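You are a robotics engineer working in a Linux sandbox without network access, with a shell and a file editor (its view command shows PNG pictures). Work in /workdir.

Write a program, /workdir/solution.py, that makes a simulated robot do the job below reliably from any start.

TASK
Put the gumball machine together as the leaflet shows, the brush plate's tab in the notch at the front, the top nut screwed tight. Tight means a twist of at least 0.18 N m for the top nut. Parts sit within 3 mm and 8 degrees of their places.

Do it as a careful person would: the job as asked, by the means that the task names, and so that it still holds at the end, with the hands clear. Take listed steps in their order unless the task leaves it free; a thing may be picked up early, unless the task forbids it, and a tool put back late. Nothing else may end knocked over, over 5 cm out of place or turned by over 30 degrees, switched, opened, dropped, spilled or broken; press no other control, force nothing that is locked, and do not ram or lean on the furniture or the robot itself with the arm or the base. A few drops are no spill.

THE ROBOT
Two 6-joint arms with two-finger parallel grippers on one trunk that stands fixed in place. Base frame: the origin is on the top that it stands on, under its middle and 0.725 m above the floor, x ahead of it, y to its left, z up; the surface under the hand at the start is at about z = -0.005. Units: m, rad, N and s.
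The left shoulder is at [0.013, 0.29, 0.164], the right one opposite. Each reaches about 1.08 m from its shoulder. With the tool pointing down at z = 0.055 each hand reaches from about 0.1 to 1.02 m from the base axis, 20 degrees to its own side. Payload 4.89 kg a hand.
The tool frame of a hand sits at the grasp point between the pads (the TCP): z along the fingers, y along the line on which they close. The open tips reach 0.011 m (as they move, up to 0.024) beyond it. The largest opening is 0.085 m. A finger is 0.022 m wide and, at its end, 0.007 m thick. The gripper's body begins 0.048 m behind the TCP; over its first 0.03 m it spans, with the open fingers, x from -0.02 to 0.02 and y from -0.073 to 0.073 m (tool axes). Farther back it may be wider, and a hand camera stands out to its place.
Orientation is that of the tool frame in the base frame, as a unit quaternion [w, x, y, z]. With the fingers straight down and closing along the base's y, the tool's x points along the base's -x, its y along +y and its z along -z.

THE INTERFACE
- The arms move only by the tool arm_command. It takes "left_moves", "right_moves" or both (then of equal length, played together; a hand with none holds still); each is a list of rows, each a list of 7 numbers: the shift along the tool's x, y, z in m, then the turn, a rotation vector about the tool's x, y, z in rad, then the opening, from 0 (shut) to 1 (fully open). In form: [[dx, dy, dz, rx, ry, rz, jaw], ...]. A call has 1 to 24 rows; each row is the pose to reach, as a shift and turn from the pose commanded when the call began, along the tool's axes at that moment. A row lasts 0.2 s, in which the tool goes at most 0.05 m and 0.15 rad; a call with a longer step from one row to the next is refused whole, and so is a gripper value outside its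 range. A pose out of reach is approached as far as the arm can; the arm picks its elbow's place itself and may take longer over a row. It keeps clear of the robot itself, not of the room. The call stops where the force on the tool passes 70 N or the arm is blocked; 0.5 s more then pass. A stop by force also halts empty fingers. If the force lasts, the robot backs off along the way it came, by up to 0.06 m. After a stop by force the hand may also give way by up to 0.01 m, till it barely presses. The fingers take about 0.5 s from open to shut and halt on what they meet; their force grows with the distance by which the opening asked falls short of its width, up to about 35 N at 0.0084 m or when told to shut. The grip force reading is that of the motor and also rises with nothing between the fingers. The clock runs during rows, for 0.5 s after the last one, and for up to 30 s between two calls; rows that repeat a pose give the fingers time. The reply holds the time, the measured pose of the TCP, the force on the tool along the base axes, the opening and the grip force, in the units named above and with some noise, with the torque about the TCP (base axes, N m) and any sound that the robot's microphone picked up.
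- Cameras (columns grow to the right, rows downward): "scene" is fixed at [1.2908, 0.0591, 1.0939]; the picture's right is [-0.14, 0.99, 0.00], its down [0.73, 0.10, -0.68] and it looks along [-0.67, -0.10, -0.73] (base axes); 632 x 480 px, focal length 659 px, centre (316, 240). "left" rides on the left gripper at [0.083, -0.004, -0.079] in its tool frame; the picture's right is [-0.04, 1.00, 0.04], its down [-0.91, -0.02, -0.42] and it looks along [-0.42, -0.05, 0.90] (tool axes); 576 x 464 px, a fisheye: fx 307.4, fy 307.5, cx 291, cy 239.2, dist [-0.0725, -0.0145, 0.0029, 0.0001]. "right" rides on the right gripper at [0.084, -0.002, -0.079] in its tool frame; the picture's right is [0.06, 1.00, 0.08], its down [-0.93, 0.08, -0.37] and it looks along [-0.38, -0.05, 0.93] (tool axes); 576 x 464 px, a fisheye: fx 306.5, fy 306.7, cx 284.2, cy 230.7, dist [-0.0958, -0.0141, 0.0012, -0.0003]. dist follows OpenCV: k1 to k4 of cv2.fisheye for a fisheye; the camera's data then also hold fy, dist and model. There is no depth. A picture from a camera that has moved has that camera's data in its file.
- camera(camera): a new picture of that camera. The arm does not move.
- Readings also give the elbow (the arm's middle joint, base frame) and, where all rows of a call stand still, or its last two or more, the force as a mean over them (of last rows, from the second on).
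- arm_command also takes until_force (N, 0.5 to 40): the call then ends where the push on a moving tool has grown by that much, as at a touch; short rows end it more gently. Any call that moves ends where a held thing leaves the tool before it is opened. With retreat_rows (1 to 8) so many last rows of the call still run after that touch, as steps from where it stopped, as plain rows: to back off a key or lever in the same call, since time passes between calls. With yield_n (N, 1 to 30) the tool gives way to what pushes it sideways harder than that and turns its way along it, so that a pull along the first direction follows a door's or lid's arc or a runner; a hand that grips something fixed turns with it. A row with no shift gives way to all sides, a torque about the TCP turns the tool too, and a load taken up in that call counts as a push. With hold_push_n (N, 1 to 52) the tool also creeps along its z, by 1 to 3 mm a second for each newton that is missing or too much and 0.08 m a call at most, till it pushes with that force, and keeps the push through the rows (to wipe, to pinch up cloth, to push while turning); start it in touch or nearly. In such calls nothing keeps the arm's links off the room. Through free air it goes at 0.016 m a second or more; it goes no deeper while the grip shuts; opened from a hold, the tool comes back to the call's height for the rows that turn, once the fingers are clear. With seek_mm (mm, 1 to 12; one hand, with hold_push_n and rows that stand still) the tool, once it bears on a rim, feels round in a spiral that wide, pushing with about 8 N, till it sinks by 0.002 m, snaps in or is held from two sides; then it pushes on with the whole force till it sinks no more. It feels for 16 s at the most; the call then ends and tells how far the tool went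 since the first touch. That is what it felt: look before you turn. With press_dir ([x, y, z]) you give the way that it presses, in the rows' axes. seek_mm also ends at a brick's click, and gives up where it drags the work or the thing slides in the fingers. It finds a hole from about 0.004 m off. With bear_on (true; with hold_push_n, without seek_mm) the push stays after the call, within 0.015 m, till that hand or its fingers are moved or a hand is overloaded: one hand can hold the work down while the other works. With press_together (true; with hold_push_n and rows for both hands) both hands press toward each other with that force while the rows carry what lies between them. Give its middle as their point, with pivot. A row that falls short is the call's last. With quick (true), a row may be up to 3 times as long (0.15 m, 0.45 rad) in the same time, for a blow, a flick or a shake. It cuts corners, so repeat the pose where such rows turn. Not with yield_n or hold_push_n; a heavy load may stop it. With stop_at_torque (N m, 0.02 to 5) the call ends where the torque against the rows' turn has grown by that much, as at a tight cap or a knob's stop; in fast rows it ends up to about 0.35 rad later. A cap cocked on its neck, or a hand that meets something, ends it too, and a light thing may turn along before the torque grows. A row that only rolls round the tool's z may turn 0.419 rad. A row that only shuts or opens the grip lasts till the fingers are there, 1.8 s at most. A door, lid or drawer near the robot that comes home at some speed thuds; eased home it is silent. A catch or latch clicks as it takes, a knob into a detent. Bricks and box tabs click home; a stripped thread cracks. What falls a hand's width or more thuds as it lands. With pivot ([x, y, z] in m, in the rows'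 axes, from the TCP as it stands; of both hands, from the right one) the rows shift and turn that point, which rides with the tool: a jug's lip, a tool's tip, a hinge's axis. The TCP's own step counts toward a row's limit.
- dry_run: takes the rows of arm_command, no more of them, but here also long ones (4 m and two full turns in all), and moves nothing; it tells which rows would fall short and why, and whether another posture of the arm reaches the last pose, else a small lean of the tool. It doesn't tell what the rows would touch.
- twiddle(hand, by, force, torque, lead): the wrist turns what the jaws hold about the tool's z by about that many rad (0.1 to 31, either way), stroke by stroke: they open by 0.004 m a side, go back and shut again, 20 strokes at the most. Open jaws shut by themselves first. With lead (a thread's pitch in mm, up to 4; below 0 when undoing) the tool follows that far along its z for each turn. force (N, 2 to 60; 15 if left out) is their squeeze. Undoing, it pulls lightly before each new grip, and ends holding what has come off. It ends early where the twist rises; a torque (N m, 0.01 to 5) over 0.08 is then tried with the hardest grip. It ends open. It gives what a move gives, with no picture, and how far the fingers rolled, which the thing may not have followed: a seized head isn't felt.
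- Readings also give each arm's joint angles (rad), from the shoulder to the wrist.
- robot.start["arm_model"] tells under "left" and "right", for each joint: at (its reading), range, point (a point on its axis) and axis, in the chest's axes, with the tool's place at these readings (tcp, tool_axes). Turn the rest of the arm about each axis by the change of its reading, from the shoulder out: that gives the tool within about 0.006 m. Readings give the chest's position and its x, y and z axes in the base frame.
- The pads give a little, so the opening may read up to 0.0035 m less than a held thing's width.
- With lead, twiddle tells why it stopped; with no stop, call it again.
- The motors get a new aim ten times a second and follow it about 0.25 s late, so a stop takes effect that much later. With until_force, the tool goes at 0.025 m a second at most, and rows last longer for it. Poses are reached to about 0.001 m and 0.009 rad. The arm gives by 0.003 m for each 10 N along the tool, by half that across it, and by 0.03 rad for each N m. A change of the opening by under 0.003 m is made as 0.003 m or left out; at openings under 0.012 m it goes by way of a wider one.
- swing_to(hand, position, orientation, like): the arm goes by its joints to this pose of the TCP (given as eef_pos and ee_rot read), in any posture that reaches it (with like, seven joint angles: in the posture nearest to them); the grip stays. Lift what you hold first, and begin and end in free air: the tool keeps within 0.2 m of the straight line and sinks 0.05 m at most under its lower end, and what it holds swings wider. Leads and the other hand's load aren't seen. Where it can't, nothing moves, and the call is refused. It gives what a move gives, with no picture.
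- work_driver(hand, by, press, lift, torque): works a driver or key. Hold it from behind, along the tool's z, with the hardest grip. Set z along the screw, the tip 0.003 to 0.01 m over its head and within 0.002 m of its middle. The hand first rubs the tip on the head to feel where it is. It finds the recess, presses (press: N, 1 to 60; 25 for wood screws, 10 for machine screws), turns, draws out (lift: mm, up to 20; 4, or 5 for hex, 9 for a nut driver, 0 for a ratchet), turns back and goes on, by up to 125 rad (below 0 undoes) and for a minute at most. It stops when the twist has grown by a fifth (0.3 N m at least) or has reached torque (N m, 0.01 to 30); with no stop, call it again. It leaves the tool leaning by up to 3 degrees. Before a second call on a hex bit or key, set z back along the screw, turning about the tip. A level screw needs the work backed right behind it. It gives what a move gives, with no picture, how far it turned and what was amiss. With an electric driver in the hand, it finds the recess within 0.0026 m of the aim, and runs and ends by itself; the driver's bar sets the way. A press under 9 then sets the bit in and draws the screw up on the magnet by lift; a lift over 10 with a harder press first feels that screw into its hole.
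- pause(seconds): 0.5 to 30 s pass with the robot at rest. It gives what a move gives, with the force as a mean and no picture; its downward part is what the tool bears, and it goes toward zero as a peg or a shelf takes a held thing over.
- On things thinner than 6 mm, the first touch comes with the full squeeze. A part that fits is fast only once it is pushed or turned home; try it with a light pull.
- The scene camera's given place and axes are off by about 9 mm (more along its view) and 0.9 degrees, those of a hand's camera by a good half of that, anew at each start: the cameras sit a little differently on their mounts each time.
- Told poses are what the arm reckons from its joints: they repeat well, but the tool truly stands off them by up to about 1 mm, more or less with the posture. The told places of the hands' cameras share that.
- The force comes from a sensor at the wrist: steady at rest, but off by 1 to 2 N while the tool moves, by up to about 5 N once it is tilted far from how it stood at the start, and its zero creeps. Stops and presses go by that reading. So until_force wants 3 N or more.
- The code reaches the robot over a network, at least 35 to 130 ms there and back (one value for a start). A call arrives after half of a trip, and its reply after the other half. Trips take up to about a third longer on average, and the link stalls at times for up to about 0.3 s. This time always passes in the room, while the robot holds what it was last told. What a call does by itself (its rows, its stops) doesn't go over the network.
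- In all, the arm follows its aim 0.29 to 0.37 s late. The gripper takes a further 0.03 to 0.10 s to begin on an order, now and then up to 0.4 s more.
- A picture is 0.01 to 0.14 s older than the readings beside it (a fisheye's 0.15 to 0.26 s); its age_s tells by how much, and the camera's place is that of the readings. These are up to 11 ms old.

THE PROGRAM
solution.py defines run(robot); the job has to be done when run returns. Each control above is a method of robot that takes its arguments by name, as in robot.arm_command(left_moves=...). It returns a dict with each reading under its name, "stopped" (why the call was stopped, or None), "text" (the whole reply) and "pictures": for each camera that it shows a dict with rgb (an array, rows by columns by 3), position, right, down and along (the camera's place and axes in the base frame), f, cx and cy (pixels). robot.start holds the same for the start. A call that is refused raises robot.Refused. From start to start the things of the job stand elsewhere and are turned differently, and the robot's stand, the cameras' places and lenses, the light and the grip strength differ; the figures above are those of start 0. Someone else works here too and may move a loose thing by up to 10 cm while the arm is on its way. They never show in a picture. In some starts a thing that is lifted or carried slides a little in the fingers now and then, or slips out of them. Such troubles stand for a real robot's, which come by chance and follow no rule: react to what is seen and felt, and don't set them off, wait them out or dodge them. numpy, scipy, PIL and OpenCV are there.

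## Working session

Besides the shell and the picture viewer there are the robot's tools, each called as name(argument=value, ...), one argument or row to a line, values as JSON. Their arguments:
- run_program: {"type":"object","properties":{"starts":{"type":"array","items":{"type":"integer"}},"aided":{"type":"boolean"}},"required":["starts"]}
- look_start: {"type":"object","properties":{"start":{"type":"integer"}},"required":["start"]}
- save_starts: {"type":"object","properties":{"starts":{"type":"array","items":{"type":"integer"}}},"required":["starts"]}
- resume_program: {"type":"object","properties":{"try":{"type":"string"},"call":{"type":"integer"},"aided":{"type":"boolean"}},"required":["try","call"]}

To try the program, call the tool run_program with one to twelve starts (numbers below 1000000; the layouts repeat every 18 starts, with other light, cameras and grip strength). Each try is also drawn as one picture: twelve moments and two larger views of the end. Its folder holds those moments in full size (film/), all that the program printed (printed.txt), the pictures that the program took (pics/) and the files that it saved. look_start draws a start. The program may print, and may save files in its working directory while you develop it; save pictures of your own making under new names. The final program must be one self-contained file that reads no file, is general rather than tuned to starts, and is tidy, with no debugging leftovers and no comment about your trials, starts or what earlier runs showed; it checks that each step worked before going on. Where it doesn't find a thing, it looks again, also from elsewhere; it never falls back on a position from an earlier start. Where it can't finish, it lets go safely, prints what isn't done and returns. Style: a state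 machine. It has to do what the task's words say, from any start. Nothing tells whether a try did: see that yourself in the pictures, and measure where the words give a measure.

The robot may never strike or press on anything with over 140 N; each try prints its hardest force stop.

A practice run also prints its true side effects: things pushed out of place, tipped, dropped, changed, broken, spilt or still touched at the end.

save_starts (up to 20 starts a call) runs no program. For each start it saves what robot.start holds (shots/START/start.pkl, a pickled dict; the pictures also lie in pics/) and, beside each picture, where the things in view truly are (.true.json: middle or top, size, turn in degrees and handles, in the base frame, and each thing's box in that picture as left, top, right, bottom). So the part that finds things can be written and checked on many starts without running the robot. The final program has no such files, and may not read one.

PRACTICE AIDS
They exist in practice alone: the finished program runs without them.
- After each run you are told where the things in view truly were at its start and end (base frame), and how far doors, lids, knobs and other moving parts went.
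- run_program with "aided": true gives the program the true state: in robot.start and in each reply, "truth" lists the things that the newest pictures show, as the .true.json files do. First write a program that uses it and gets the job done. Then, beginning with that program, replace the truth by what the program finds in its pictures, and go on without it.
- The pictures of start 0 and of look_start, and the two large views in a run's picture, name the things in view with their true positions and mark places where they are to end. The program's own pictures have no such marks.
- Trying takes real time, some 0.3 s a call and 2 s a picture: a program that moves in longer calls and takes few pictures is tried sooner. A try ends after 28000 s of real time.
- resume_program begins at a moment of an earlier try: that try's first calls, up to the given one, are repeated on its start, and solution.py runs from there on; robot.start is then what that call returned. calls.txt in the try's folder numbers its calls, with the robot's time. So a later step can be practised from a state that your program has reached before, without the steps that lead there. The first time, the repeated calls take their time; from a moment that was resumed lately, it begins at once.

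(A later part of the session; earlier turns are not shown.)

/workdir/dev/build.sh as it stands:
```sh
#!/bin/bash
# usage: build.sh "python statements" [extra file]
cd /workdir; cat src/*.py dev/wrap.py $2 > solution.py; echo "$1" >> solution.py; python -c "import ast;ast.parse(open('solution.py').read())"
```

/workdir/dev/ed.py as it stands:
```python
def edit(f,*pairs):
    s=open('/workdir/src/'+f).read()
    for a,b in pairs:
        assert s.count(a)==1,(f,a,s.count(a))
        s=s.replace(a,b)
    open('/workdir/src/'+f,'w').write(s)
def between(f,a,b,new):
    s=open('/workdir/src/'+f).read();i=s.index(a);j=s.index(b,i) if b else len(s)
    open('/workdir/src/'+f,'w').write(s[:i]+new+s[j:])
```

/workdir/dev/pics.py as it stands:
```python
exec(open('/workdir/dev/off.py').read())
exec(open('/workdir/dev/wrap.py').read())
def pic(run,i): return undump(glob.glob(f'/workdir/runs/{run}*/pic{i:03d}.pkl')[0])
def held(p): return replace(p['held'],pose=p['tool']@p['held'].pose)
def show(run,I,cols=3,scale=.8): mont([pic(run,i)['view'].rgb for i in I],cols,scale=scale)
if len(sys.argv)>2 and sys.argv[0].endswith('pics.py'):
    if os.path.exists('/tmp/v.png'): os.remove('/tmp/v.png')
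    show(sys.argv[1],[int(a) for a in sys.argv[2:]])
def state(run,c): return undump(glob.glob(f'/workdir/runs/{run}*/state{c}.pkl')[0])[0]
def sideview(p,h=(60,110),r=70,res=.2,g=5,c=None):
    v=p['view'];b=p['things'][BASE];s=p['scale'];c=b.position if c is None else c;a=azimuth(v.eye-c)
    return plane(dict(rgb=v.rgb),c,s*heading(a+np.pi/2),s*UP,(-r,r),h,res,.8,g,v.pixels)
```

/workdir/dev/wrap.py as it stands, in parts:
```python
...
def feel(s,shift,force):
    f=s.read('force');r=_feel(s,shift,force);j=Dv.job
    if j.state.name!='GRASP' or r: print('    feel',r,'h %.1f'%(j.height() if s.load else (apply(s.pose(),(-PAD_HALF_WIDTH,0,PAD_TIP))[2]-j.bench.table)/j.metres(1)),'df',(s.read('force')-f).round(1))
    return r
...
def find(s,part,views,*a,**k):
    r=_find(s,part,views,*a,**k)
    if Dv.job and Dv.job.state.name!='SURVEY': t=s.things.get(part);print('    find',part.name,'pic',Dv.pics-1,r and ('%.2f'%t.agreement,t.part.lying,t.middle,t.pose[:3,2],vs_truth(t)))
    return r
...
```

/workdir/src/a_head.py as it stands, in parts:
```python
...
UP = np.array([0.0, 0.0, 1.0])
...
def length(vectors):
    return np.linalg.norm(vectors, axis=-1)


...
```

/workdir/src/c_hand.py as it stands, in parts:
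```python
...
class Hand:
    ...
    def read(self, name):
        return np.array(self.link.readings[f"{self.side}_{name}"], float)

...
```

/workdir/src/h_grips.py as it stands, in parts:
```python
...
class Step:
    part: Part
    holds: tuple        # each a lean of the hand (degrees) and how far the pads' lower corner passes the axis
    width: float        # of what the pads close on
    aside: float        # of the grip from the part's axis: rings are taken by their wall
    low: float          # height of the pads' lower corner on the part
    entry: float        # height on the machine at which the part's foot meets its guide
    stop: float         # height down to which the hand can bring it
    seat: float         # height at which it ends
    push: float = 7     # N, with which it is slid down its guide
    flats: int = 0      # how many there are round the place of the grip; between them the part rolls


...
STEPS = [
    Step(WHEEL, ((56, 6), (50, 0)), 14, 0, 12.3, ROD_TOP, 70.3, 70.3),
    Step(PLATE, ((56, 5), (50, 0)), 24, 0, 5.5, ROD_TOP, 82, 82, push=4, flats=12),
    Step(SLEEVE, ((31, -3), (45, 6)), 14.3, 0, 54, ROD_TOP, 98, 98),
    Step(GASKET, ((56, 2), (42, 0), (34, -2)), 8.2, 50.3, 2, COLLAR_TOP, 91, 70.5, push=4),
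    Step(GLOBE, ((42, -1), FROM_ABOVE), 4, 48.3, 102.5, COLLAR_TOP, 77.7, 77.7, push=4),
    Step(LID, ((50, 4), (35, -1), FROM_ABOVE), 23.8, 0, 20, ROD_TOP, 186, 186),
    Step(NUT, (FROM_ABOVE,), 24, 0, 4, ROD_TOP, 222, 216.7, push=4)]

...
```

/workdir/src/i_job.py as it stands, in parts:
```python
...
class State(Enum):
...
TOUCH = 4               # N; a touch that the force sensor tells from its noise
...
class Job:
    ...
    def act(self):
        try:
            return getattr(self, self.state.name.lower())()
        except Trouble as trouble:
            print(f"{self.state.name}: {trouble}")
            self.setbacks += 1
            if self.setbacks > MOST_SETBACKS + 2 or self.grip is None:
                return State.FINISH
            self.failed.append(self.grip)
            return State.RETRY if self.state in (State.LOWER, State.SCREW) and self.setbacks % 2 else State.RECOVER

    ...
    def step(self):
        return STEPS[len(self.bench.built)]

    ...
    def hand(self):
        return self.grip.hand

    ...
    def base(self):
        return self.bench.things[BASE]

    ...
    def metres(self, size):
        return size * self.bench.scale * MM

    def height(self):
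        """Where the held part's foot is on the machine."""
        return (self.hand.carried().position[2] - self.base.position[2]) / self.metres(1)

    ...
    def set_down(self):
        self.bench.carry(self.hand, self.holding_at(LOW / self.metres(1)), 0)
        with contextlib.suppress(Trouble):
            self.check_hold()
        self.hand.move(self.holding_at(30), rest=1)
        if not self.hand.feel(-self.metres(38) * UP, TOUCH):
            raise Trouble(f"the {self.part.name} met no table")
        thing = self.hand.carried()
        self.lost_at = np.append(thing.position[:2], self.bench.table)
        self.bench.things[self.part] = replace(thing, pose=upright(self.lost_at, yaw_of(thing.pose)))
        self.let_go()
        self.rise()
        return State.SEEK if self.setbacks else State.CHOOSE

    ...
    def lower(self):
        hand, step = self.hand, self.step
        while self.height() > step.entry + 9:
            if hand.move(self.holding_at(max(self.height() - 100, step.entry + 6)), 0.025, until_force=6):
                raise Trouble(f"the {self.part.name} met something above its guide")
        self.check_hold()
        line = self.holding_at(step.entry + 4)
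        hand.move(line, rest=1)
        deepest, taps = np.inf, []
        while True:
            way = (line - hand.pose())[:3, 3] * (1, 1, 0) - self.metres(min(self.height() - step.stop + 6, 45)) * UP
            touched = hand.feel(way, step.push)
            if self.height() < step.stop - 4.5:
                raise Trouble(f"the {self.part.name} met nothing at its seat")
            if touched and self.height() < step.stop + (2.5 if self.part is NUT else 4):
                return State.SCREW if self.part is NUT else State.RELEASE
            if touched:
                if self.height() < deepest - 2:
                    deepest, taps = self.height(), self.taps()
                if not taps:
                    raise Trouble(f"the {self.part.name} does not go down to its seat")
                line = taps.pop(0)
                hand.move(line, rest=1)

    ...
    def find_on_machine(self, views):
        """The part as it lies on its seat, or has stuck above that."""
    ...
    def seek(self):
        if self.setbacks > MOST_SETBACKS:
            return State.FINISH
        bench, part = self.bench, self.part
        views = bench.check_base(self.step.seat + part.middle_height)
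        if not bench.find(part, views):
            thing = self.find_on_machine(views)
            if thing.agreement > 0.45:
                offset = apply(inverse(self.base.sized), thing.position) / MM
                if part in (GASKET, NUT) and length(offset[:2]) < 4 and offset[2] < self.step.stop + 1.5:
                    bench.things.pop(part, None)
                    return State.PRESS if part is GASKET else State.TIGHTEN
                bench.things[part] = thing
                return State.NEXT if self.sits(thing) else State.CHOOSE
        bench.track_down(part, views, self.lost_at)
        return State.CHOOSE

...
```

```bash
cd /workdir && python dev/t_holds.py '03[3-6]*' slide | sed -E 's/ [0-9]+:[0-9.]+\/[0-9.*]+ [^|]*\|//' 
```

```text
35_start0  wheel 56 (8 0°) 17:0.12/0.79* 0.3,0,0° | (2 0°) 20:0.82/0.85 1.3,2,0° | (11 2°) 21:0.06/0.84* 0.1,0,0° |
35_start0  plate 56 (7 9°) 27:0.31/0.65* 1.0,-5,1° | (10 0°) 30:0.08/0.71* 2.4,-5,1° | (2 5°) 31:0.46/0.73* 2.3,-4,1° | (4 0°) 32:0.16/0.75* 3.1,-2,3° |
35_start0  plate 50 (5 -2°) 46:0.47/0.70* 0.7,1,4° | (2 0°) 49:0.53/0.77* 0.9,0,4° | (8 2°) 50:0.41/0.73* 0.6,0,4° | (6 10°) 51:0.49/0.75* 0.7,2,3° |
35_start10  wheel 27 (9 3°) 17:0.05/0.99* 1.9,-13,0° |
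35_start10  wheel 50 (9 -2°) 22:0.48/0.94* 0.1,0,0° | (9 0°) 25:0.28/0.93* 0.2,0,0° | (5 -0°) 26:0.51/0.91* 0.1,0,0° |
35_start10  plate 15 (11 -3°) 32:0.27/0.68* 0.6,-0,1° |
35_start10  plate 50 (8 -4°) 46:0.25/0.65* 0.4,-4,1° |
35_start4  wheel 15 (5 -2°) 17:0.35/0.99* 0.3,-0,0° |
35_start4  wheel 56 (11 -5°) 22:0.36/0.88* 0.4,0,0° | (3 7°) 25:0.33/0.90* 0.3,0,0° | (10 -5°) 26:0.55/0.91* 0.3,0,0° |
35_start4  plate 56 (3 -3°) 32:0.58/0.66 1.0,3,3° | (4 -1°) 35:0.54/0.67 2.1,4,1° | (4 -9°) 36:0.31/0.66* 0.5,-1,1° |
35_start4 sleeve 31 (6 -6°) 42:0.46/0.70* 0.3,3,0° | (8 0°) 45:0.57/0.72 0.3,8,1° | (9 -6°) 46:0.47/0.73* 0.2,3,0° |
35_start4 gasket 27 (6 -8°) 52:0.53/0.95* 0.2,-0,1° |
35_start4 gasket 42 (8 0°) 57:0.20/0.80* 1.6,1,1° | (12 0°) 60:0.14/0.81* 0.3,-1,1° | (6 0°) 61:0.22/0.66* 1.4,-0,1° |
35_start4 globe 42 (11 -1°) 67:0.23/0.56* 0.7,-1,1° | (10 0°) 70:0.42/0.58 3.8,8,2° | (10 -2°) 71:0.23/0.51* 1.7,-0,2° |
35_start4 lid 35 (9 4°) 77:0.09/0.71* 1.1,0,5° | (3 5°) 80:0.21/0.73* 0.6,0,2° | (11 9°) 81:0.13/0.70* 0.2,-0,0° |
35_start4 op nut 0 (11 0°) 87:0.20/0.86* 1.7,-2,1° |
35_start4 op nut 0 (12 -7°) 92:0.16/0.72* 0.4,-1,1° | (11 6°) 95:0.20/0.59* 0.2,-1,1° | (7 -5°) 96:0.12/0.74* 0.6,-0,1° |
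35_start8  wheel 56 (11 -5°) 21:0.13/0.71* 0.9,0,1° | (7 0°) 24:0.14/0.70* 0.6,-0,0° | (2 5°) 25:0.31/0.75* 0.4,0,0° |
35_start8  plate 56 (8 -9°) 31:0.35/0.68* 0.1,-1,1° | (2 5°) 34:0.36/0.65* 0.5,-1,2° | (7 0°) 35:0.25/0.65* 0.3,0,1° |
35_start8 sleeve 31 (10 0°) 41:0.66/0.76 0.4,10,1° | (5 -1°) 44:0.65/0.66 0.2,5,1° | (8 -5°) 45:0.61/0.83* 0.5,-2,0° |
35_start8 gasket 56 (4 0°) 61:0.50/0.83* 0.4,1,1° | (3 0°) 62:0.61/0.78 1.7,3,0° |
35_start8 gasket 56 (8 1°) 84:0.22/0.94* 0.7,-1,1° | (8 -4°) 87:0.40/0.94* 0.7,-0,1° | (6 6°) 88:0.14/0.81* 0.4,-0,0° |
35_start8 globe 42 (12 -3°) 94:0.21/0.55* 1.0,0,1° | (8 0°) 97:0.38/0.58 1.6,7,1° | (3 -2°) 98:0.36/0.58* 0.8,0,0° |
35_start8 lid 35 (11 -9°) 104:0.25/0.70* 1.8,-1,7° | (6 7°) 107:0.09/0.69* 0.4,0,2° | (2 0°) 108:0.44/0.71* 0.6,-0,1° |
35_start8 op nut 0 (9 0°) 114:0.00/0.77* 3.5,-2,3° | (9 9°) 117:0.01/0.77* 1.5,2,1° | (11 0°) 118:0.00/0.71* 3.0,-1,4° |
36_start26 gasket 42 (6 0°) 17:0.28/0.82* 0.3,-0,0° | (12 0°) 20:0.13/0.84* 0.3,0,1° | (5 -5°) 21:0.48/0.83* 0.2,0,1° |
36_start26 globe 42 (11 0°) 27:0.23/0.45 1.8,11,1° | (5 10°) 30:0.16/0.48* 0.5,-0,0° | (4 0°) 31:0.36/0.38 1.6,4,0° | (10 3°) 32:0.11/0.45* 10.0,2,4° |
36_start40 gasket 42 (11 5°) 17:0.08/0.93* 0.5,0,0° | (11 -5°) 20:0.24/0.92* 1.0,-0,1° | (9 0°) 21:0.13/0.90* 1.5,0,1° |
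36_start40 globe 42 (4 -2°) 27:0.39/0.60* 1.9,1,1° | (8 2°) 30:0.44/0.57 1.6,7,1° | (4 1°) 31:0.38/0.52 0.9,4,1° |
36_start40 lid 50
36_start40 lid 35 (3 10°) 45:0.10/0.69* 0.7,1,3° | (8 -10°) 48:0.29/0.76* 2.2,-0,11° | (12 2°) 49:0.08/0.71* 0.2,-0,1° |
```

```bash
cd /workdir && cat > /tmp/e.py <<'E'
exec(open('/workdir/dev/ed.py').read())
edit('i_job.py',
('if not self.hand.feel(-self.metres(38) * UP, TOUCH):','if not self.hand.feel(-self.metres(55) * UP, TOUCH):'),
('''                if not taps:
                    raise Trouble''','''                if len(taps) < 13 and self.height() < step.stop + step.slack:
                    return State.RELEASE
                if not taps:
                    raise Trouble'''),
('''        if not bench.find(part, views):
            thing = self.find_on_machine(views)''','''        if not bench.find(part, views) and length(self.lost_at - self.base.position) < 0.2:
            thing = self.find_on_machine(views)'''),
('''        except Trouble as trouble:
            print(f"{self.state.name}''','''        except (Trouble, ArithmeticError, LookupError, ValueError, cv2.error) as trouble:
            print(f"{self.state.name}'''))
edit('h_grips.py',
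('''    flats: int = 0 ''','''    slack: float = 0    # so far above its stop it is safe in its guide, and may be let go
    flats: int = 0 '''),
('    push: float = 7     #','    push: float = 4     #'),
('ROD_TOP, 70.3, 70.3)','ROD_TOP, 70.3, 70.3, push=7, slack=12)'),
('82, 82, push=4, flats=12)','82, 82, slack=5, flats=12)'),
('ROD_TOP, 98, 98)','ROD_TOP, 98, 98, push=7, slack=14)'),
('91, 70.5, push=4)','91, 70.5)'),
('77.7, 77.7, push=4)','77.7, 77.7, slack=11)'),
('ROD_TOP, 186, 186)','ROD_TOP, 186, 186, push=7)'),
('216.7, push=4)','216.7)'))
E
python /tmp/e.py; cat >> dev/wrap.py <<'E'
import builtins
def print(*a,**k):
    builtins.print(*a,**k)
    e=sys.exc_info()[1]
    if e is not None and not isinstance(e,Trouble): traceback.print_exc(file=sys.stdout)
E
dev/build.sh "Dv.stop=(6,'TIGHTEN')"
```

```text
(no output)
```

run_program(
  starts=[36,37,38,39,41,42],
  aided=true,
)

```text
start 36: the program ran to its end; ended at 629 s after 328 calls; force stops 0; side effects: the hand isn't clear of gum lid; picture: runs/037_start36/film.png
truly, at the start (base frame, m): candy wheel middle [0.52, -0.192, 0.009], turned 179.0 degrees; brush plate middle [0.373, 0.004, 0.003], turned 74.0 degrees; rod sleeve middle [0.24, -0.238, 0.036], turned -81.0 degrees; gasket middle [0.639, -0.306, -0.001], turned -49.0 degrees; globe middle [0.166, 0.175, 0.053], turned -151.0 degrees; gumball machine lid middle [0.489, -0.347, 0.011], turned -23.0 degrees; top nut middle [0.21, -0.124, 0.007], turned 105.0 degrees; leaflet middle [0.356, -0.508, 0.123], turned 146.0 degrees; gumball machine base middle [0.324, -0.137, 0.111], turned -175.0 degrees
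truly, at the end (base frame, m): candy wheel middle [0.325, -0.144, 0.081], turned -176.0 degrees; brush plate middle [0.323, -0.127, 0.087], turned -173.0 degrees; rod sleeve middle [0.325, -0.143, 0.136], turned -73.0 degrees; gasket middle [0.326, -0.143, 0.071], turned -20.0 degrees; globe middle [0.326, -0.144, 0.133], turned 170.0 degrees; gumball machine lid middle [0.326, -0.144, 0.201], turned 10.0 degrees; top nut middle [0.325, -0.143, 0.233], turned -125.0 degrees; gumball machine base middle [0.324, -0.137, 0.111], turned -175.0 degrees; leaflet middle [0.356, -0.508, 0.123], turned 146.0 degrees
 h 186.0 df [-0.6  0.8  1.9]
    feel True h 185.5 df [ 0.5 -0.6 -0.2]
[call 262 t 516 real 665] 5 RELEASE
[call 265 t 520 real 671] 5 INSPECT
    fit lid pic 76 agree 0.83 seen 1.00 shift [ 0.3 -0.8  0. ] yaw 0.0 true-est [-0. -1. -0.]
[call 267 t 522 real 673] 5 NEXT
[call 267 t 522 real 673] 6 CHOOSE
    grip right (48, 0) 0 yaws 172 427 room 17 [ 0.1452 -0.0838]
[call 267 t 522 real 674] 6 APPROACH
    fit top nut pic 77 agree 1.00 seen 1.00 shift [-1.  -0.6  0. ] yaw 0.0 true-est [ 0. -0. -0.]
    fit top nut pic 78 agree 1.00 seen 1.00 shift [-0.1 -0.1  0. ] yaw 0.0 true-est [ 1.  0. -0.]
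[call 272 t 533 real 684] 6 GRASP
    fit top nut pic 79 agree 0.77 seen 0.85 shift [-0.1 -0.3  0. ] yaw 0.0 true-est [ 1.  0. -0.]
    hold pic 80 agree 0.86 free 0.86 slide [ 0.  -0.1  0. ] turn [0. 0. 0.] true-est [ 1.  0. -0.]
[call 280 t 541 real 694] 6 SET_DOWN
    route planner
    hold pic 81 agree 0.67 free 0.85 slide [-0.3 -0.1 -0.3] turn [-0. -0.  0.] true-est [ 0. -0. -1.]
    feel True h -0.1 df [0.4 1.  0.7]
[call 289 t 564 real 719] 6 CHOOSE
    grip left (0, -11) 0 yaws -82 -67 room 39 
[call 289 t 564 real 719] 6 APPROACH
    fit top nut pic 82 agree 0.92 seen 1.00 shift [ 1.2 -1.3  0. ] yaw 0.0 true-est [-1.  0. -0.]
    fit top nut pic 83 agree 0.85 seen 1.00 shift [-0.5  0.3  0. ] yaw 0.0 true-est [-0. -0. -0.]
[call 296 t 579 real 732] 6 GRASP
    fit top nut pic 84 agree 0.71 seen 0.77 shift [0.2 0.4 0. ] yaw 0.0 true-est [-0. -1. -0.]
    hold pic 85 agree 0.79 free 0.81 slide [-0.4  0.2 -0. ] turn [-0. -0. -0.] true-est [-0.  0. -0.]
[call 304 t 588 real 742] 6 CARRY
    route [[0.15, -0.08, 0.03, -1.44], [0.15, -0.08, 0.15, -1.44], [0.21, -0.1, 0.15, -1.18], [0.21, -0.1, 0.25, -1.18], [0.33, -0.14, 0.25, -1.18]]
[call 306 t 596 real 751] 6 AIM
    hold pic 86 agree 0.61 free 0.65 slide [ 0.2 -0.2  0. ] turn [-0.  0. -0.] true-est [-1. -0. -0.]
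    fit lid pic 88 agree 0.80 seen 2.00 shift [ 0.8 -1.9 -1.3] yaw 0.0 true-est [-1.  0.  1.]
    hold pic 89 agree 0.62 free 0.62 slide [0.  0.3 0. ] turn [ 0. -0.  0.] true-est [-1. -1. -0.]
[call 313 t 604 real 763] 6 LOWER
    hold pic 90 agree 0.60 free 0.65 slide [-0.2  0.1  0. ] turn [-0. -0. -0.] true-est [-1. -0. -0.]
    feel True h 224.8 df [-0.7  0.9 -0.5]
    feel True h 225.3 df [-0.2 -0.3  0.6]
    feel True h 226.1 df [-0.2 -0.4  0.5]
    feel True h 221.7 df [ 0.2 -0.1  0.9]
[call 323 t 615 real 788] 6 SCREW
    feel True h 221.1 df [ 1.2  2.6 -2.6]
[call 328 t 628 real 834] 6 TIGHTEN

start 37: the program ran to its end; ended at 616 s after 306 calls; force stops 0; side effects: the hand isn't clear of gum lid; picture: runs/037_start37/film.png
truly, at the start (base frame, m): candy wheel middle [0.226, -0.279, 0.009], turned 146.0 degrees; brush plate middle [0.273, -0.051, 0.004], turned 157.0 degrees; rod sleeve middle [0.496, -0.221, 0.037], turned 144.0 degrees; gasket middle [0.762, -0.349, -0.001], turned 98.0 degrees; globe middle [0.175, 0.133, 0.056], turned 65.0 degrees; gumball machine lid middle [0.462, -0.427, 0.011], turned 150.0 degrees; top nut middle [0.147, -0.052, 0.007], turned 162.0 degrees; gumball machine base middle [0.345, -0.166, 0.116], turned 121.0 degrees; leaflet middle [0.337, -0.601, 0.118], turned 130.0 degrees
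truly, at the end (base frame, m): candy wheel middle [0.34, -0.17, 0.085], turned 1.0 degrees; brush plate middle [0.354, -0.161, 0.091], turned 120.0 degrees; rod sleeve middle [0.34, -0.169, 0.143], turned 159.0 degrees; gasket middle [0.34, -0.169, 0.074], turned 113.0 degrees; globe middle [0.339, -0.169, 0.139], turned 19.0 degrees; gumball machine lid middle [0.339, -0.17, 0.21], turned -166.0 degrees; top nut middle [0.339, -0.169, 0.244], turned -16.0 degrees; gumball machine base middle [0.345, -0.166, 0.116], turned 121.0 degrees; scrap tray middle [-0.1, 0.21, 0.007], turned -174.0 degrees
0 true-est [ 0.  1. -1.]
[call 248 t 516 real 664] 5 GRASP
    fit lid pic 65 agree 0.97 seen 0.66 shift [-0.1  0.3  0. ] yaw 0.0 true-est [ 0.  1. -1.]
    hold pic 66 agree 0.67 free 0.72 slide [-0.1  0.3 -0.1] turn [-0. -0. -0.] true-est [-0.  1. -1.]
[call 256 t 526 real 674] 5 CARRY
    route [[0.46, -0.43, 0.04, -0.39], [0.42, -0.33, 0.04, 0.39], [0.42, -0.33, 0.26, 0.39], [0.34, -0.17, 0.26, 0.39]]
[call 258 t 535 real 685] 5 AIM
    hold pic 67 agree 0.66 free 0.73 slide [ 0.1 -0.1  0.1] turn [ 0.  0. -0.] true-est [-1.  0. -0.]
    fit base pic 69 agree 0.67 seen 1.05 shift [-0.2  0.2 -1.2] yaw -0.8 true-est [-0.  1.  0.] yaw 0
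    hold pic 70 agree 0.66 free 0.73 slide [-0.1 -0.1 -0.2] turn [-0.  0.  0.] true-est [-1.  0. -0.]
[call 265 t 544 real 700] 5 LOWER
    hold pic 71 agree 0.63 free 0.67 slide [0.1 0.2 0.2] turn [ 0.  0. -0.] true-est [-0.  1.  0.]
    feel False h 186.2 df [0.  0.2 0.4]
    feel True h 185.3 df [-0.1  0.4  1.4]
[call 270 t 553 real 719] 5 RELEASE
[call 273 t 557 real 726] 5 INSPECT
    fit lid pic 72 agree 0.79 seen 0.83 shift [ 0.7 -0.3  0. ] yaw 0.0 true-est [-0.  0. -1.]
[call 275 t 559 real 728] 5 NEXT
[call 275 t 559 real 728] 6 CHOOSE
    grip right (0, -11) 0 yaws 112 435 room 28 
[call 275 t 559 real 728] 6 APPROACH
    fit top nut pic 73 agree 0.96 seen 1.00 shift [-0.6  0.1  0. ] yaw 0.0 true-est [-0.  0. -1.]
    fit top nut pic 74 agree 0.88 seen 1.00 shift [ 0.1 -0.4  0. ] yaw 0.0 true-est [-0.  1. -1.]
[call 280 t 569 real 737] 6 GRASP
    fit top nut pic 75 agree 0.90 seen 0.77 shift [ 0.4 -0.2  0. ] yaw 0.0 true-est [-1.  1. -1.]
    hold pic 76 agree 0.80 free 0.89 slide [ 0.4 -0.1 -0. ] turn [-0. -0. -0.] true-est [-1.  1. -1.]
[call 288 t 579 real 748] 6 CARRY
    route [[0.15, -0.05, 0.04, 1.97], [0.15, -0.05, 0.16, 1.97], [0.23, -0.1, 0.16, 1.97], [0.23, -0.1, 0.26, 1.97], [0.34, -0.17, 0.26, 1.31]]
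[call 290 t 589 real 758] 6 AIM
    hold pic 77 agree 0.65 free 0.79 slide [-0.1  0.2  0. ] turn [0. 0. 0.] true-est [-1.  2. -1.]
    fit lid pic 79 agree 0.80 seen 2.00 shift [-0.1 -0.  -1.7] yaw 0.0 true-est [0. 0. 1.]
    hold pic 80 agree 0.70 free 0.76 slide [-0.3 -0.1  0. ] turn [ 0.  0. -0.] true-est [-1.  1. -1.]
[call 297 t 597 real 770] 6 LOWER
    hold pic 81 agree 0.58 free 0.60 slide [-0.  -0.1  0. ] turn [0. 0. 0.] true-est [-0.  1. -1.]
    feel True h 221.6 df [-0.4  0.5  1.2]
[call 301 t 602 real 779] 6 SCREW
    feel True h 221.0 df [ 1.3  0.5 -5.9]
[call 306 t 616 real 830] 6 TIGHTEN

start 38: the program ran to its end; ended at 530 s after 279 calls; force stops 0; side effects: the hand isn't clear of gum knob; picture: runs/037_start38/film.png
truly, at the start (base frame, m): candy wheel middle [0.556, -0.26, 0.014], turned 133.0 degrees; brush plate middle [0.311, -0.02, 0.008], turned -138.0 degrees; rod sleeve middle [0.516, -0.036, 0.043], turned -104.0 degrees; gasket middle [0.782, -0.4, 0.003], turned 8.0 degrees; globe middle [0.165, 0.069, 0.062], turned -151.0 degrees; gumball machine lid middle [0.503, -0.401, 0.016], turned 33.0 degrees; top nut middle [0.267, -0.283, 0.012], turned -42.0 degrees; leaflet middle [0.361, -0.572, 0.131], turned 146.0 degrees; gumball machine base middle [0.381, -0.187, 0.124], turned 163.0 degrees
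truly, at the end (base frame, m): candy wheel middle [0.379, -0.194, 0.092], turned 163.0 degrees; brush plate middle [0.383, -0.177, 0.098], turned 162.0 degrees; rod sleeve middle [0.379, -0.194, 0.152], turned -119.0 degrees; gasket middle [0.379, -0.193, 0.081], turned 23.0 degrees; globe middle [0.379, -0.193, 0.148], turned 163.0 degrees; gumball machine lid middle [0.379, -0.193, 0.221], turned 64.0 degrees; top nut middle [0.379, -0.193, 0.256], turned -167.0 degrees; gumball machine base middle [0.381, -0.187, 0.124], turned 163.0 degrees; leaflet middle [0.361, -0.572, 0.131], turned 146.0 degrees; scrap tray middle [-0.028, 0.179, 0.011], turned 139.0 degrees; thumb nut middle [-0.214, 0.14, 0.013], turned 55.0 degrees; thumb nut middle [-0.166, 0.089, 0.013], turned 58.0 degrees
1. -0.]
[call 219 t 435 real 571] 5 GRASP
    fit lid pic 65 agree 0.99 seen 0.70 shift [-0.1  0.   0. ] yaw 0.0 true-est [ 0.  0. -0.]
    hold pic 66 agree 0.89 free 0.88 slide [0.  0.2 0.1] turn [ 0. -0. -0.] true-est [ 1.  1. -1.]
[call 227 t 445 real 583] 5 CARRY
    route [[0.5, -0.4, 0.04, -0.39], [0.47, -0.35, 0.04, 0.13], [0.47, -0.35, 0.28, 0.13], [0.38, -0.2, 0.28, 0.13]]
[call 229 t 454 real 594] 5 AIM
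    hold pic 67 agree 0.65 free 0.70 slide [-0.  -0.1 -0. ] turn [ 0. -0. -0.] true-est [-0.  1.  0.]
    fit base pic 69 agree 0.73 seen 1.05 shift [-0.4  1.1  0.3] yaw -0.5 true-est [-0.  1. -0.] yaw 1
    hold pic 70 agree 0.66 free 0.66 slide [-0.2  0.  -0.2] turn [ 0.  0. -0.] true-est [ 0.  1. -1.]
[call 236 t 462 real 609] 5 LOWER
    hold pic 71 agree 0.66 free 0.65 slide [ 0.1 -0.1  0.1] turn [0. 0. 0.] true-est [-0.  1. -0.]
    feel False h 186.6 df [-0.3 -1.   4.2]
    feel True h 186.2 df [ 0.4  0.8 -2.9]
[call 241 t 471 real 625] 5 RELEASE
[call 244 t 475 real 629] 5 INSPECT
    fit lid pic 72 agree 0.77 seen 1.00 shift [-0.3  0.3  0. ] yaw 0.0 true-est [0. 1. 0.]
[call 246 t 476 real 631] 5 NEXT
[call 246 t 476 real 631] 6 CHOOSE
    grip right (0, -11) 0 yaws 75 90 room 8 
[call 246 t 476 real 631] 6 APPROACH
    fit top nut pic 73 agree 0.72 seen 1.00 shift [ 0.6 -0.9  0. ] yaw 0.0 true-est [-1.  2. -0.]
    fit top nut pic 74 agree 0.73 seen 1.00 shift [-0.8  0.1  0. ] yaw 0.0 true-est [ 0.  2. -0.]
[call 251 t 486 real 639] 6 GRASP
    fit top nut pic 75 agree 0.84 seen 0.81 shift [ 0.3 -0.1  0. ] yaw 0.0 true-est [-0.  2. -0.]
    hold pic 76 agree 0.81 free 0.81 slide [-0.3  0.   0. ] turn [ 0. -0. -0.] true-est [ 0.  2. -1.]
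[call 259 t 495 real 648] 6 CARRY
    route [[0.27, -0.28, 0.04, 1.31], [0.27, -0.28, 0.07, 1.31], [0.27, -0.28, 0.28, 1.31], [0.38, -0.19, 0.28, 1.57]]
[call 261 t 502 real 655] 6 AIM
    hold pic 77 agree 0.85 free 0.90 slide [ 0.6 -0.1 -0. ] turn [ 0. -0.  0.] true-est [-0.  2. -1.]
    fit lid pic 79 agree 0.76 seen 2.00 shift [ 0.2  0.4 -0.1] yaw 0.0 true-est [-0.  1.  1.]
    hold pic 80 agree 0.85 free 0.90 slide [ 0.1  0.  -0. ] turn [ 0. -0.  0.] true-est [-0.  2. -1.]
[call 268 t 510 real 666] 6 LOWER
    hold pic 81 agree 0.79 free 0.86 slide [-0.2  0.   0. ] turn [-0.  0.  0.] true-est [-1.  1.  0.]
    feel True h 226.3 df [ 0.  -0.3 -0.6]
    feel True h 223.2 df [-0.1 -0.5  1.4]
[call 274 t 516 real 680] 6 SCREW
    feel True h 222.2 df [ 0.7  0.9 -3. ]
[call 279 t 530 real 722] 6 TIGHTEN

start 39: the program ran to its end; ended at 741 s after 362 calls; force stops 0; side effects: the hand isn't clear of gum lid; picture: runs/037_start39/film.png
truly, at the start (base frame, m): candy wheel middle [0.448, -0.024, 0.009], turned 105.0 degrees; brush plate middle [0.268, -0.093, 0.004], turned 116.0 degrees; rod sleeve middle [0.361, -0.319, 0.036], turned 82.0 degrees; gasket middle [0.667, -0.366, -0.001], turned -10.0 degrees; globe middle [0.151, 0.087, 0.054], turned 31.0 degrees; gumball machine lid middle [0.563, -0.269, 0.011], turned 130.0 degrees; top nut middle [0.141, -0.203, 0.007], turned -49.0 degrees; leaflet middle [0.329, -0.608, 0.121], turned 141.0 degrees; gumball machine base middle [0.366, -0.188, 0.112], turned 162.0 degrees
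truly, at the end (base frame, m): candy wheel middle [0.364, -0.195, 0.082], turned 42.0 degrees; brush plate middle [0.369, -0.179, 0.088], turned 164.0 degrees; rod sleeve middle [0.365, -0.194, 0.138], turned 110.0 degrees; gasket middle [0.365, -0.194, 0.072], turned 12.0 degrees; globe middle [0.364, -0.195, 0.135], turned -13.0 degrees; gumball machine lid middle [0.364, -0.194, 0.203], turned 143.0 degrees; top nut middle [0.364, -0.194, 0.238], turned -160.0 degrees; gumball machine base middle [0.366, -0.188, 0.112], turned 162.0 degrees; leaflet middle [0.329, -0.608, 0.121], turned 141.0 degrees
] 5 GRASP
    fit lid pic 83 agree 0.79 seen 0.66 shift [0.6 0.1 0. ] yaw 0.0 true-est [-1. -1. -2.]
    hold pic 84 agree 0.56 free 0.73 slide [0.1 0.2 0.1] turn [-0. -0.  0.] true-est [-1. -1. -2.]
[call 308 t 646 real 772] 5 CARRY
    route [[0.56, -0.27, 0.04, 0.13], [0.52, -0.25, 0.04, 0.39], [0.52, -0.25, 0.26, 0.39], [0.36, -0.19, 0.26, 0.39]]
[call 310 t 654 real 781] 5 AIM
    hold pic 85 agree 0.57 free 0.76 slide [-0.   0.2 -0. ] turn [ 0. -0. -0.] true-est [-1. -1. -2.]
    fit base pic 87 agree 0.65 seen 1.08 shift [ 0.2  0.  -2.1] yaw -1.1 true-est [-1. -1. -0.] yaw 1
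    hold pic 88 agree 0.60 free 0.74 slide [-0.4  0.   0.1] turn [ 0.  -0.3  0. ] true-est [-1. -1. -2.]
[call 317 t 663 real 794] 5 LOWER
    hold pic 89 agree 0.61 free 0.77 slide [0.5 0.  0.6] turn [-0.  0. -0.] true-est [-1. -1. -2.]
    feel False h 186.1 df [-0.2 -0.5  1.9]
    feel True h 186.1 df [ 0.6  0.3 -0.1]
[call 322 t 672 real 812] 5 RELEASE
[call 325 t 676 real 819] 5 INSPECT
    fit lid pic 90 agree 0.65 seen 0.86 shift [0.4 0.1 0. ] yaw 0.0 true-est [-1. -1. -3.]
[call 327 t 677 real 821] 5 NEXT
[call 327 t 677 real 821] 6 CHOOSE
    grip left (0, -11) 0 yaws 292 307 room 68 
[call 327 t 677 real 821] 6 APPROACH
    fit top nut pic 91 agree 0.85 seen 1.00 shift [-1.8  0.1  0. ] yaw 0.0 true-est [-1. -0. -3.]
    fit top nut pic 92 agree 0.67 seen 1.00 shift [-0.3 -0.1  0. ] yaw 0.0 true-est [-0. -0. -3.]
[call 334 t 695 real 837] 6 GRASP
    fit top nut pic 93 agree 0.85 seen 0.81 shift [-0.2 -0.3  0. ] yaw 0.0 true-est [-0.  0. -3.]
    hold pic 94 agree 0.76 free 0.76 slide [ 0.3 -0.   0. ] turn [-0. -0. -0.] true-est [ 0. -1. -2.]
[call 342 t 704 real 847] 6 CARRY
    route [[0.14, -0.2, 0.04, -1.18], [0.14, -0.2, 0.16, -1.18], [0.24, -0.2, 0.16, -0.92], [0.24, -0.2, 0.26, -0.92], [0.36, -0.19, 0.26, -0.92]]
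[call 344 t 713 real 856] 6 AIM
    hold pic 95 agree 0.81 free 0.85 slide [-0.1 -0.2  0. ] turn [-0.  0.  0.] true-est [ 0. -0. -2.]
    fit lid pic 97 agree 0.75 seen 2.00 shift [-0.6 -1.4 -0.1] yaw 0.0 true-est [-0.  0. -2.]
    hold pic 98 agree 0.86 free 0.86 slide [-0.1 -0.  -0. ] turn [-0.  0.  0.] true-est [-0.  0. -2.]
[call 351 t 720 real 869] 6 LOWER
    hold pic 99 agree 0.81 free 0.83 slide [ 0.4 -0.1  0. ] turn [-0. -0.  0.] true-est [ 1. -0. -3.]
    feel True h 226.5 df [-0.2  1.   0.9]
    feel True h 224.2 df [-0.5 -0.1 -0.4]
[call 357 t 728 real 883] 6 SCREW
    feel True h 223.6 df [ 0.3 -3.4 -3.4]
[call 362 t 741 real 933] 6 TIGHTEN

start 41: the program ran to its end; ended at 714 s after 375 calls; force stops 0; side effects: the hand isn't clear of gum lid; picture: runs/037_start41/film.png
truly, at the start (base frame, m): candy wheel middle [0.668, -0.478, 0.012], turned 141.0 degrees; brush plate middle [0.293, -0.071, 0.007], turned 40.0 degrees; rod sleeve middle [0.536, 0.017, 0.038], turned 91.0 degrees; gasket middle [0.685, -0.123, 0.002], turned -39.0 degrees; globe middle [0.151, 0.11, 0.056], turned 91.0 degrees; gumball machine lid middle [0.537, -0.339, 0.014], turned 11.0 degrees; top nut middle [0.251, -0.171, 0.01], turned 138.0 degrees; leaflet middle [0.376, -0.553, 0.137], turned 146.0 degrees; gumball machine base middle [0.393, -0.158, 0.111], turned 164.0 degrees
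truly, at the end (base frame, m): candy wheel middle [0.393, -0.164, 0.082], turned 159.0 degrees; brush plate middle [0.396, -0.149, 0.088], turned 163.0 degrees; rod sleeve middle [0.392, -0.164, 0.136], turned 76.0 degrees; gasket middle [0.393, -0.163, 0.073], turned -38.0 degrees; globe middle [0.391, -0.164, 0.133], turned 60.0 degrees; gumball machine lid middle [0.393, -0.164, 0.202], turned 37.0 degrees; top nut middle [0.392, -0.163, 0.23], turned 5.0 degrees; gumball machine base middle [0.393, -0.158, 0.111], turned 164.0 degrees; leaflet middle [0.376, -0.553, 0.137], turned 146.0 degrees
    feel True h 190.7 df [1.2 0.8 1.3]
    feel True h 190.4 df [1.4 2.2 1.7]
    feel True h 190.2 df [0.6 2.7 2.2]
    feel True h 189.8 df [-2.9 -0.1  1.1]
[call 319 t 626 real 874] 5 RELEASE
[call 322 t 630 real 881] 5 INSPECT
    fit lid pic 87 agree 0.45 seen 1.00 shift [1.6 0.  0. ] yaw 0.0 true-est [-3. -0.  4.]
[call 324 t 631 real 883] 5 NEXT
[call 324 t 631 real 883] 6 CHOOSE
    grip right (0, -11) 0 yaws 38 390 room 14 
[call 324 t 631 real 883] 6 APPROACH
    fit top nut pic 88 agree 0.68 seen 1.00 shift [-0.6  0.4  0. ] yaw 0.0 true-est [-0.  0. -1.]
    fit top nut pic 89 agree 0.38 seen 1.00 shift [ 0.4 -0.2  0. ] yaw 0.0 true-est [-1.  0. -1.]
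the top nut is not where it was
    find top nut pic 89 False
    find top nut pic 90 ('0.76', 0.0, array([ 0.252 , -0.1707,  0.0112]), array([0., 0., 1.]), 'true-est [-1. -0. -1.]')
    find top nut pic 92 ('0.84', 0.0, array([ 0.2516, -0.1706,  0.0112]), array([0., 0., 1.]), 'true-est [-1. -0. -1.]')
[call 336 t 656 real 906] 6 CHOOSE
    grip right (0, -11) 0 yaws 38 390 room 14 
[call 336 t 656 real 906] 6 APPROACH
    fit top nut pic 93 agree 0.68 seen 1.00 shift [-0.2 -0.4  0. ] yaw 0.0 true-est [-0. -0. -1.]
    fit top nut pic 94 agree 0.50 seen 1.00 shift [ 0.5 -0.2  0. ] yaw 0.0 true-est [-1.  0. -1.]
[call 340 t 661 real 911] 6 GRASP
    fit top nut pic 95 agree 0.41 seen 0.77 shift [-0.  -0.3  0. ] yaw 0.0 true-est [-1.  0. -1.]
    hold pic 96 agree 0.64 free 0.74 slide [-0.2  0.  -0. ] turn [ 0. -0. -0.] true-est [-1.  0. -1.]
[call 348 t 671 real 921] 6 CARRY
    route [[0.25, -0.17, 0.04, 0.65], [0.25, -0.17, 0.07, 0.65], [0.27, -0.17, 0.25, 0.65], [0.39, -0.16, 0.25, 0.52]]
[call 349 t 677 real 928] 6 AIM
    hold pic 97 agree 0.45 free 0.61 slide [0.6 0.1 0. ] turn [-0.  0.  0.] true-est [ 0. -0. -1.]
    fit lid pic 99 agree 0.41 seen 2.00 shift [0.7 0.4 2.1] yaw 0.0 true-est [-2. -1.  2.]
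    hold pic 100 agree 0.53 free 0.72 slide [0.4 0.2 0. ] turn [ 0. -0.  0.] true-est [-0.  0. -2.]
[call 356 t 684 real 940] 6 LOWER
    hold pic 101 agree 0.47 free 0.63 slide [-0.5 -0.  -0. ] turn [ 0. -0.  0.] true-est [ 1. -0. -1.]
    feel True h 227.5 df [-0.1 -0.2  0.3]
    feel True h 227.4 df [-0.1  0.3  1. ]
    feel True h 227.5 df [-0.2  0.9  1.1]
    feel True h 226.6 df [-0.3 -0.7  1.4]
    feel True h 226.2 df [ 0.1 -0.2  0.1]
    feel True h 224.1 df [-1.6  2.  -0.1]
[call 370 t 701 real 973] 6 SCREW
    feel True h 222.3 df [ 0.8 -0.1 -5.8]
[call 375 t 714 real 1021] 6 TIGHTEN

start 42: the program ran to its end; ended at 660 s after 357 calls; force stops 0; side effects: the hand isn't clear of gum knob; picture: runs/037_start42/film.png
truly, at the start (base frame, m): candy wheel middle [0.766, -0.24, 0.008], turned 168.0 degrees; brush plate middle [0.643, 0.028, 0.003], turned -16.0 degrees; rod sleeve middle [0.778, -0.092, 0.034], turned 170.0 degrees; gasket middle [0.573, -0.559, -0.002], turned 88.0 degrees; globe middle [0.666, 0.158, 0.052], turned -12.0 degrees; gumball machine lid middle [0.606, -0.377, 0.01], turned 14.0 degrees; top nut middle [0.443, -0.095, 0.006], turned 174.0 degrees; thumb nut middle [0.512, 0.372, 0.008], turned -56.0 degrees; scrap tray middle [0.664, 0.387, 0.006], turned 75.0 degrees; leaflet middle [0.291, -0.401, 0.123], turned 91.0 degrees; gumball machine base middle [0.623, -0.177, 0.108], turned 103.0 degrees; thumb nut middle [0.523, 0.438, 0.008], turned 44.0 degrees; thumb nut middle [0.531, 0.502, 0.008], turned -18.0 degrees
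truly, at the end (base frame, m): candy wheel middle [0.617, -0.177, 0.078], turned -15.0 degrees; brush plate middle [0.632, -0.175, 0.09], turned 98.0 degrees; rod sleeve middle [0.616, -0.177, 0.138], turned 163.0 degrees; gasket middle [0.618, -0.178, 0.069], turned 110.0 degrees; globe middle [0.616, -0.177, 0.13], turned -34.0 degrees; gumball machine lid middle [0.617, -0.177, 0.196], turned 67.0 degrees; top nut middle [0.617, -0.178, 0.228], turned 19.0 degrees; gumball machine base middle [0.623, -0.176, 0.108], turned 103.0 degrees; leaflet middle [0.291, -0.401, 0.123], turned 91.0 degrees
 0. ] yaw 0.0 true-est [-1. -0.  0.]
[call 299 t 566 real 715] 5 GRASP
    fit lid pic 70 agree 1.00 seen 0.74 shift [ 0.3 -0.1  0. ] yaw 0.0 true-est [-0. -0.  0.]
    hold pic 71 agree 0.87 free 0.89 slide [-0.3 -0.3 -0.2] turn [-0. -0. -0.] true-est [-0.  0.  0.]
[call 307 t 576 real 725] 5 CARRY
    route [[0.61, -0.38, 0.03, 0.65], [0.7, -0.32, 0.03, 0.65], [0.7, -0.32, 0.25, 0.65], [0.62, -0.18, 0.25, 1.57]]
[call 309 t 585 real 737] 5 AIM
    hold pic 72 agree 0.79 free 0.81 slide [0.3 0.2 0.2] turn [-0. -0.  0.] true-est [-1. -1.  0.]
    fit base pic 74 agree 0.70 seen 1.43 shift [1.8 0.3 0.1] yaw 0.3 true-est [-1. -0.  0.] yaw 0
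    hold pic 75 agree 0.80 free 0.79 slide [0.1 0.4 0.1] turn [ 0. -0. -0.] true-est [-0. -1. -0.]
[call 316 t 593 real 751] 5 LOWER
    hold pic 76 agree 0.81 free 0.82 slide [-0.  -0.1 -0. ] turn [ 0. -0. -0.] true-est [-0. -1.  1.]
    feel False h 186.3 df [-0.9  0.4  0.7]
    feel True h 185.8 df [0.3 0.1 0.3]
[call 321 t 602 real 771] 5 RELEASE
[call 324 t 605 real 779] 5 INSPECT
    fit lid pic 77 agree 0.73 seen 1.00 shift [-0.2  0.3  0. ] yaw 0.0 true-est [-1. -0. -0.]
[call 326 t 607 real 781] 5 NEXT
[call 326 t 607 real 781] 6 CHOOSE
    grip right (0, -11) 0 yaws 22 367 room 41 
[call 326 t 607 real 781] 6 APPROACH
    fit top nut pic 78 agree 0.85 seen 1.00 shift [ 0.4 -0.4  0. ] yaw 0.0 true-est [-0.  0.  0.]
    fit top nut pic 79 agree 0.96 seen 1.00 shift [-0.2  0.   0. ] yaw 0.0 true-est [-0.  0.  0.]
[call 331 t 616 real 789] 6 GRASP
    fit top nut pic 80 agree 0.91 seen 0.85 shift [0.3 0.2 0. ] yaw 0.0 true-est [-1.  0.  0.]
    hold pic 81 agree 0.99 free 0.98 slide [ 0.7 -0.   0. ] turn [-0. -0. -0.] true-est [-1. -0. -0.]
[call 339 t 626 real 799] 6 CARRY
    route [[0.44, -0.1, 0.03, 0.4], [0.44, -0.1, 0.1, 0.4], [0.51, -0.12, 0.1, 0.13], [0.51, -0.12, 0.25, 0.13], [0.62, -0.18, 0.25, 0.13]]
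[call 341 t 634 real 807] 6 AIM
    hold pic 82 agree 0.86 free 0.90 slide [-0.5 -0.1 -0. ] turn [-0.  0.  0.] true-est [-1.  0.  0.]
    fit lid pic 84 agree 0.72 seen 2.00 shift [-0.4 -0.3 -0.3] yaw 0.0 true-est [-0.  1.  0.]
    hold pic 85 agree 0.73 free 0.80 slide [0.  0.1 0. ] turn [-0. -0.  0.] true-est [-1.  0. -0.]
[call 348 t 642 real 818] 6 LOWER
    hold pic 86 agree 0.81 free 0.90 slide [ 0.1 -0.1  0. ] turn [-0. -0.  0.] true-est [-0. -0. -0.]
    feel True h 222.0 df [-0.4  0.   0.4]
[call 352 t 646 real 826] 6 SCREW
    feel True h 221.5 df [ 2.4 -0.8 -4.2]
[call 357 t 660 real 870] 6 TIGHTEN
```

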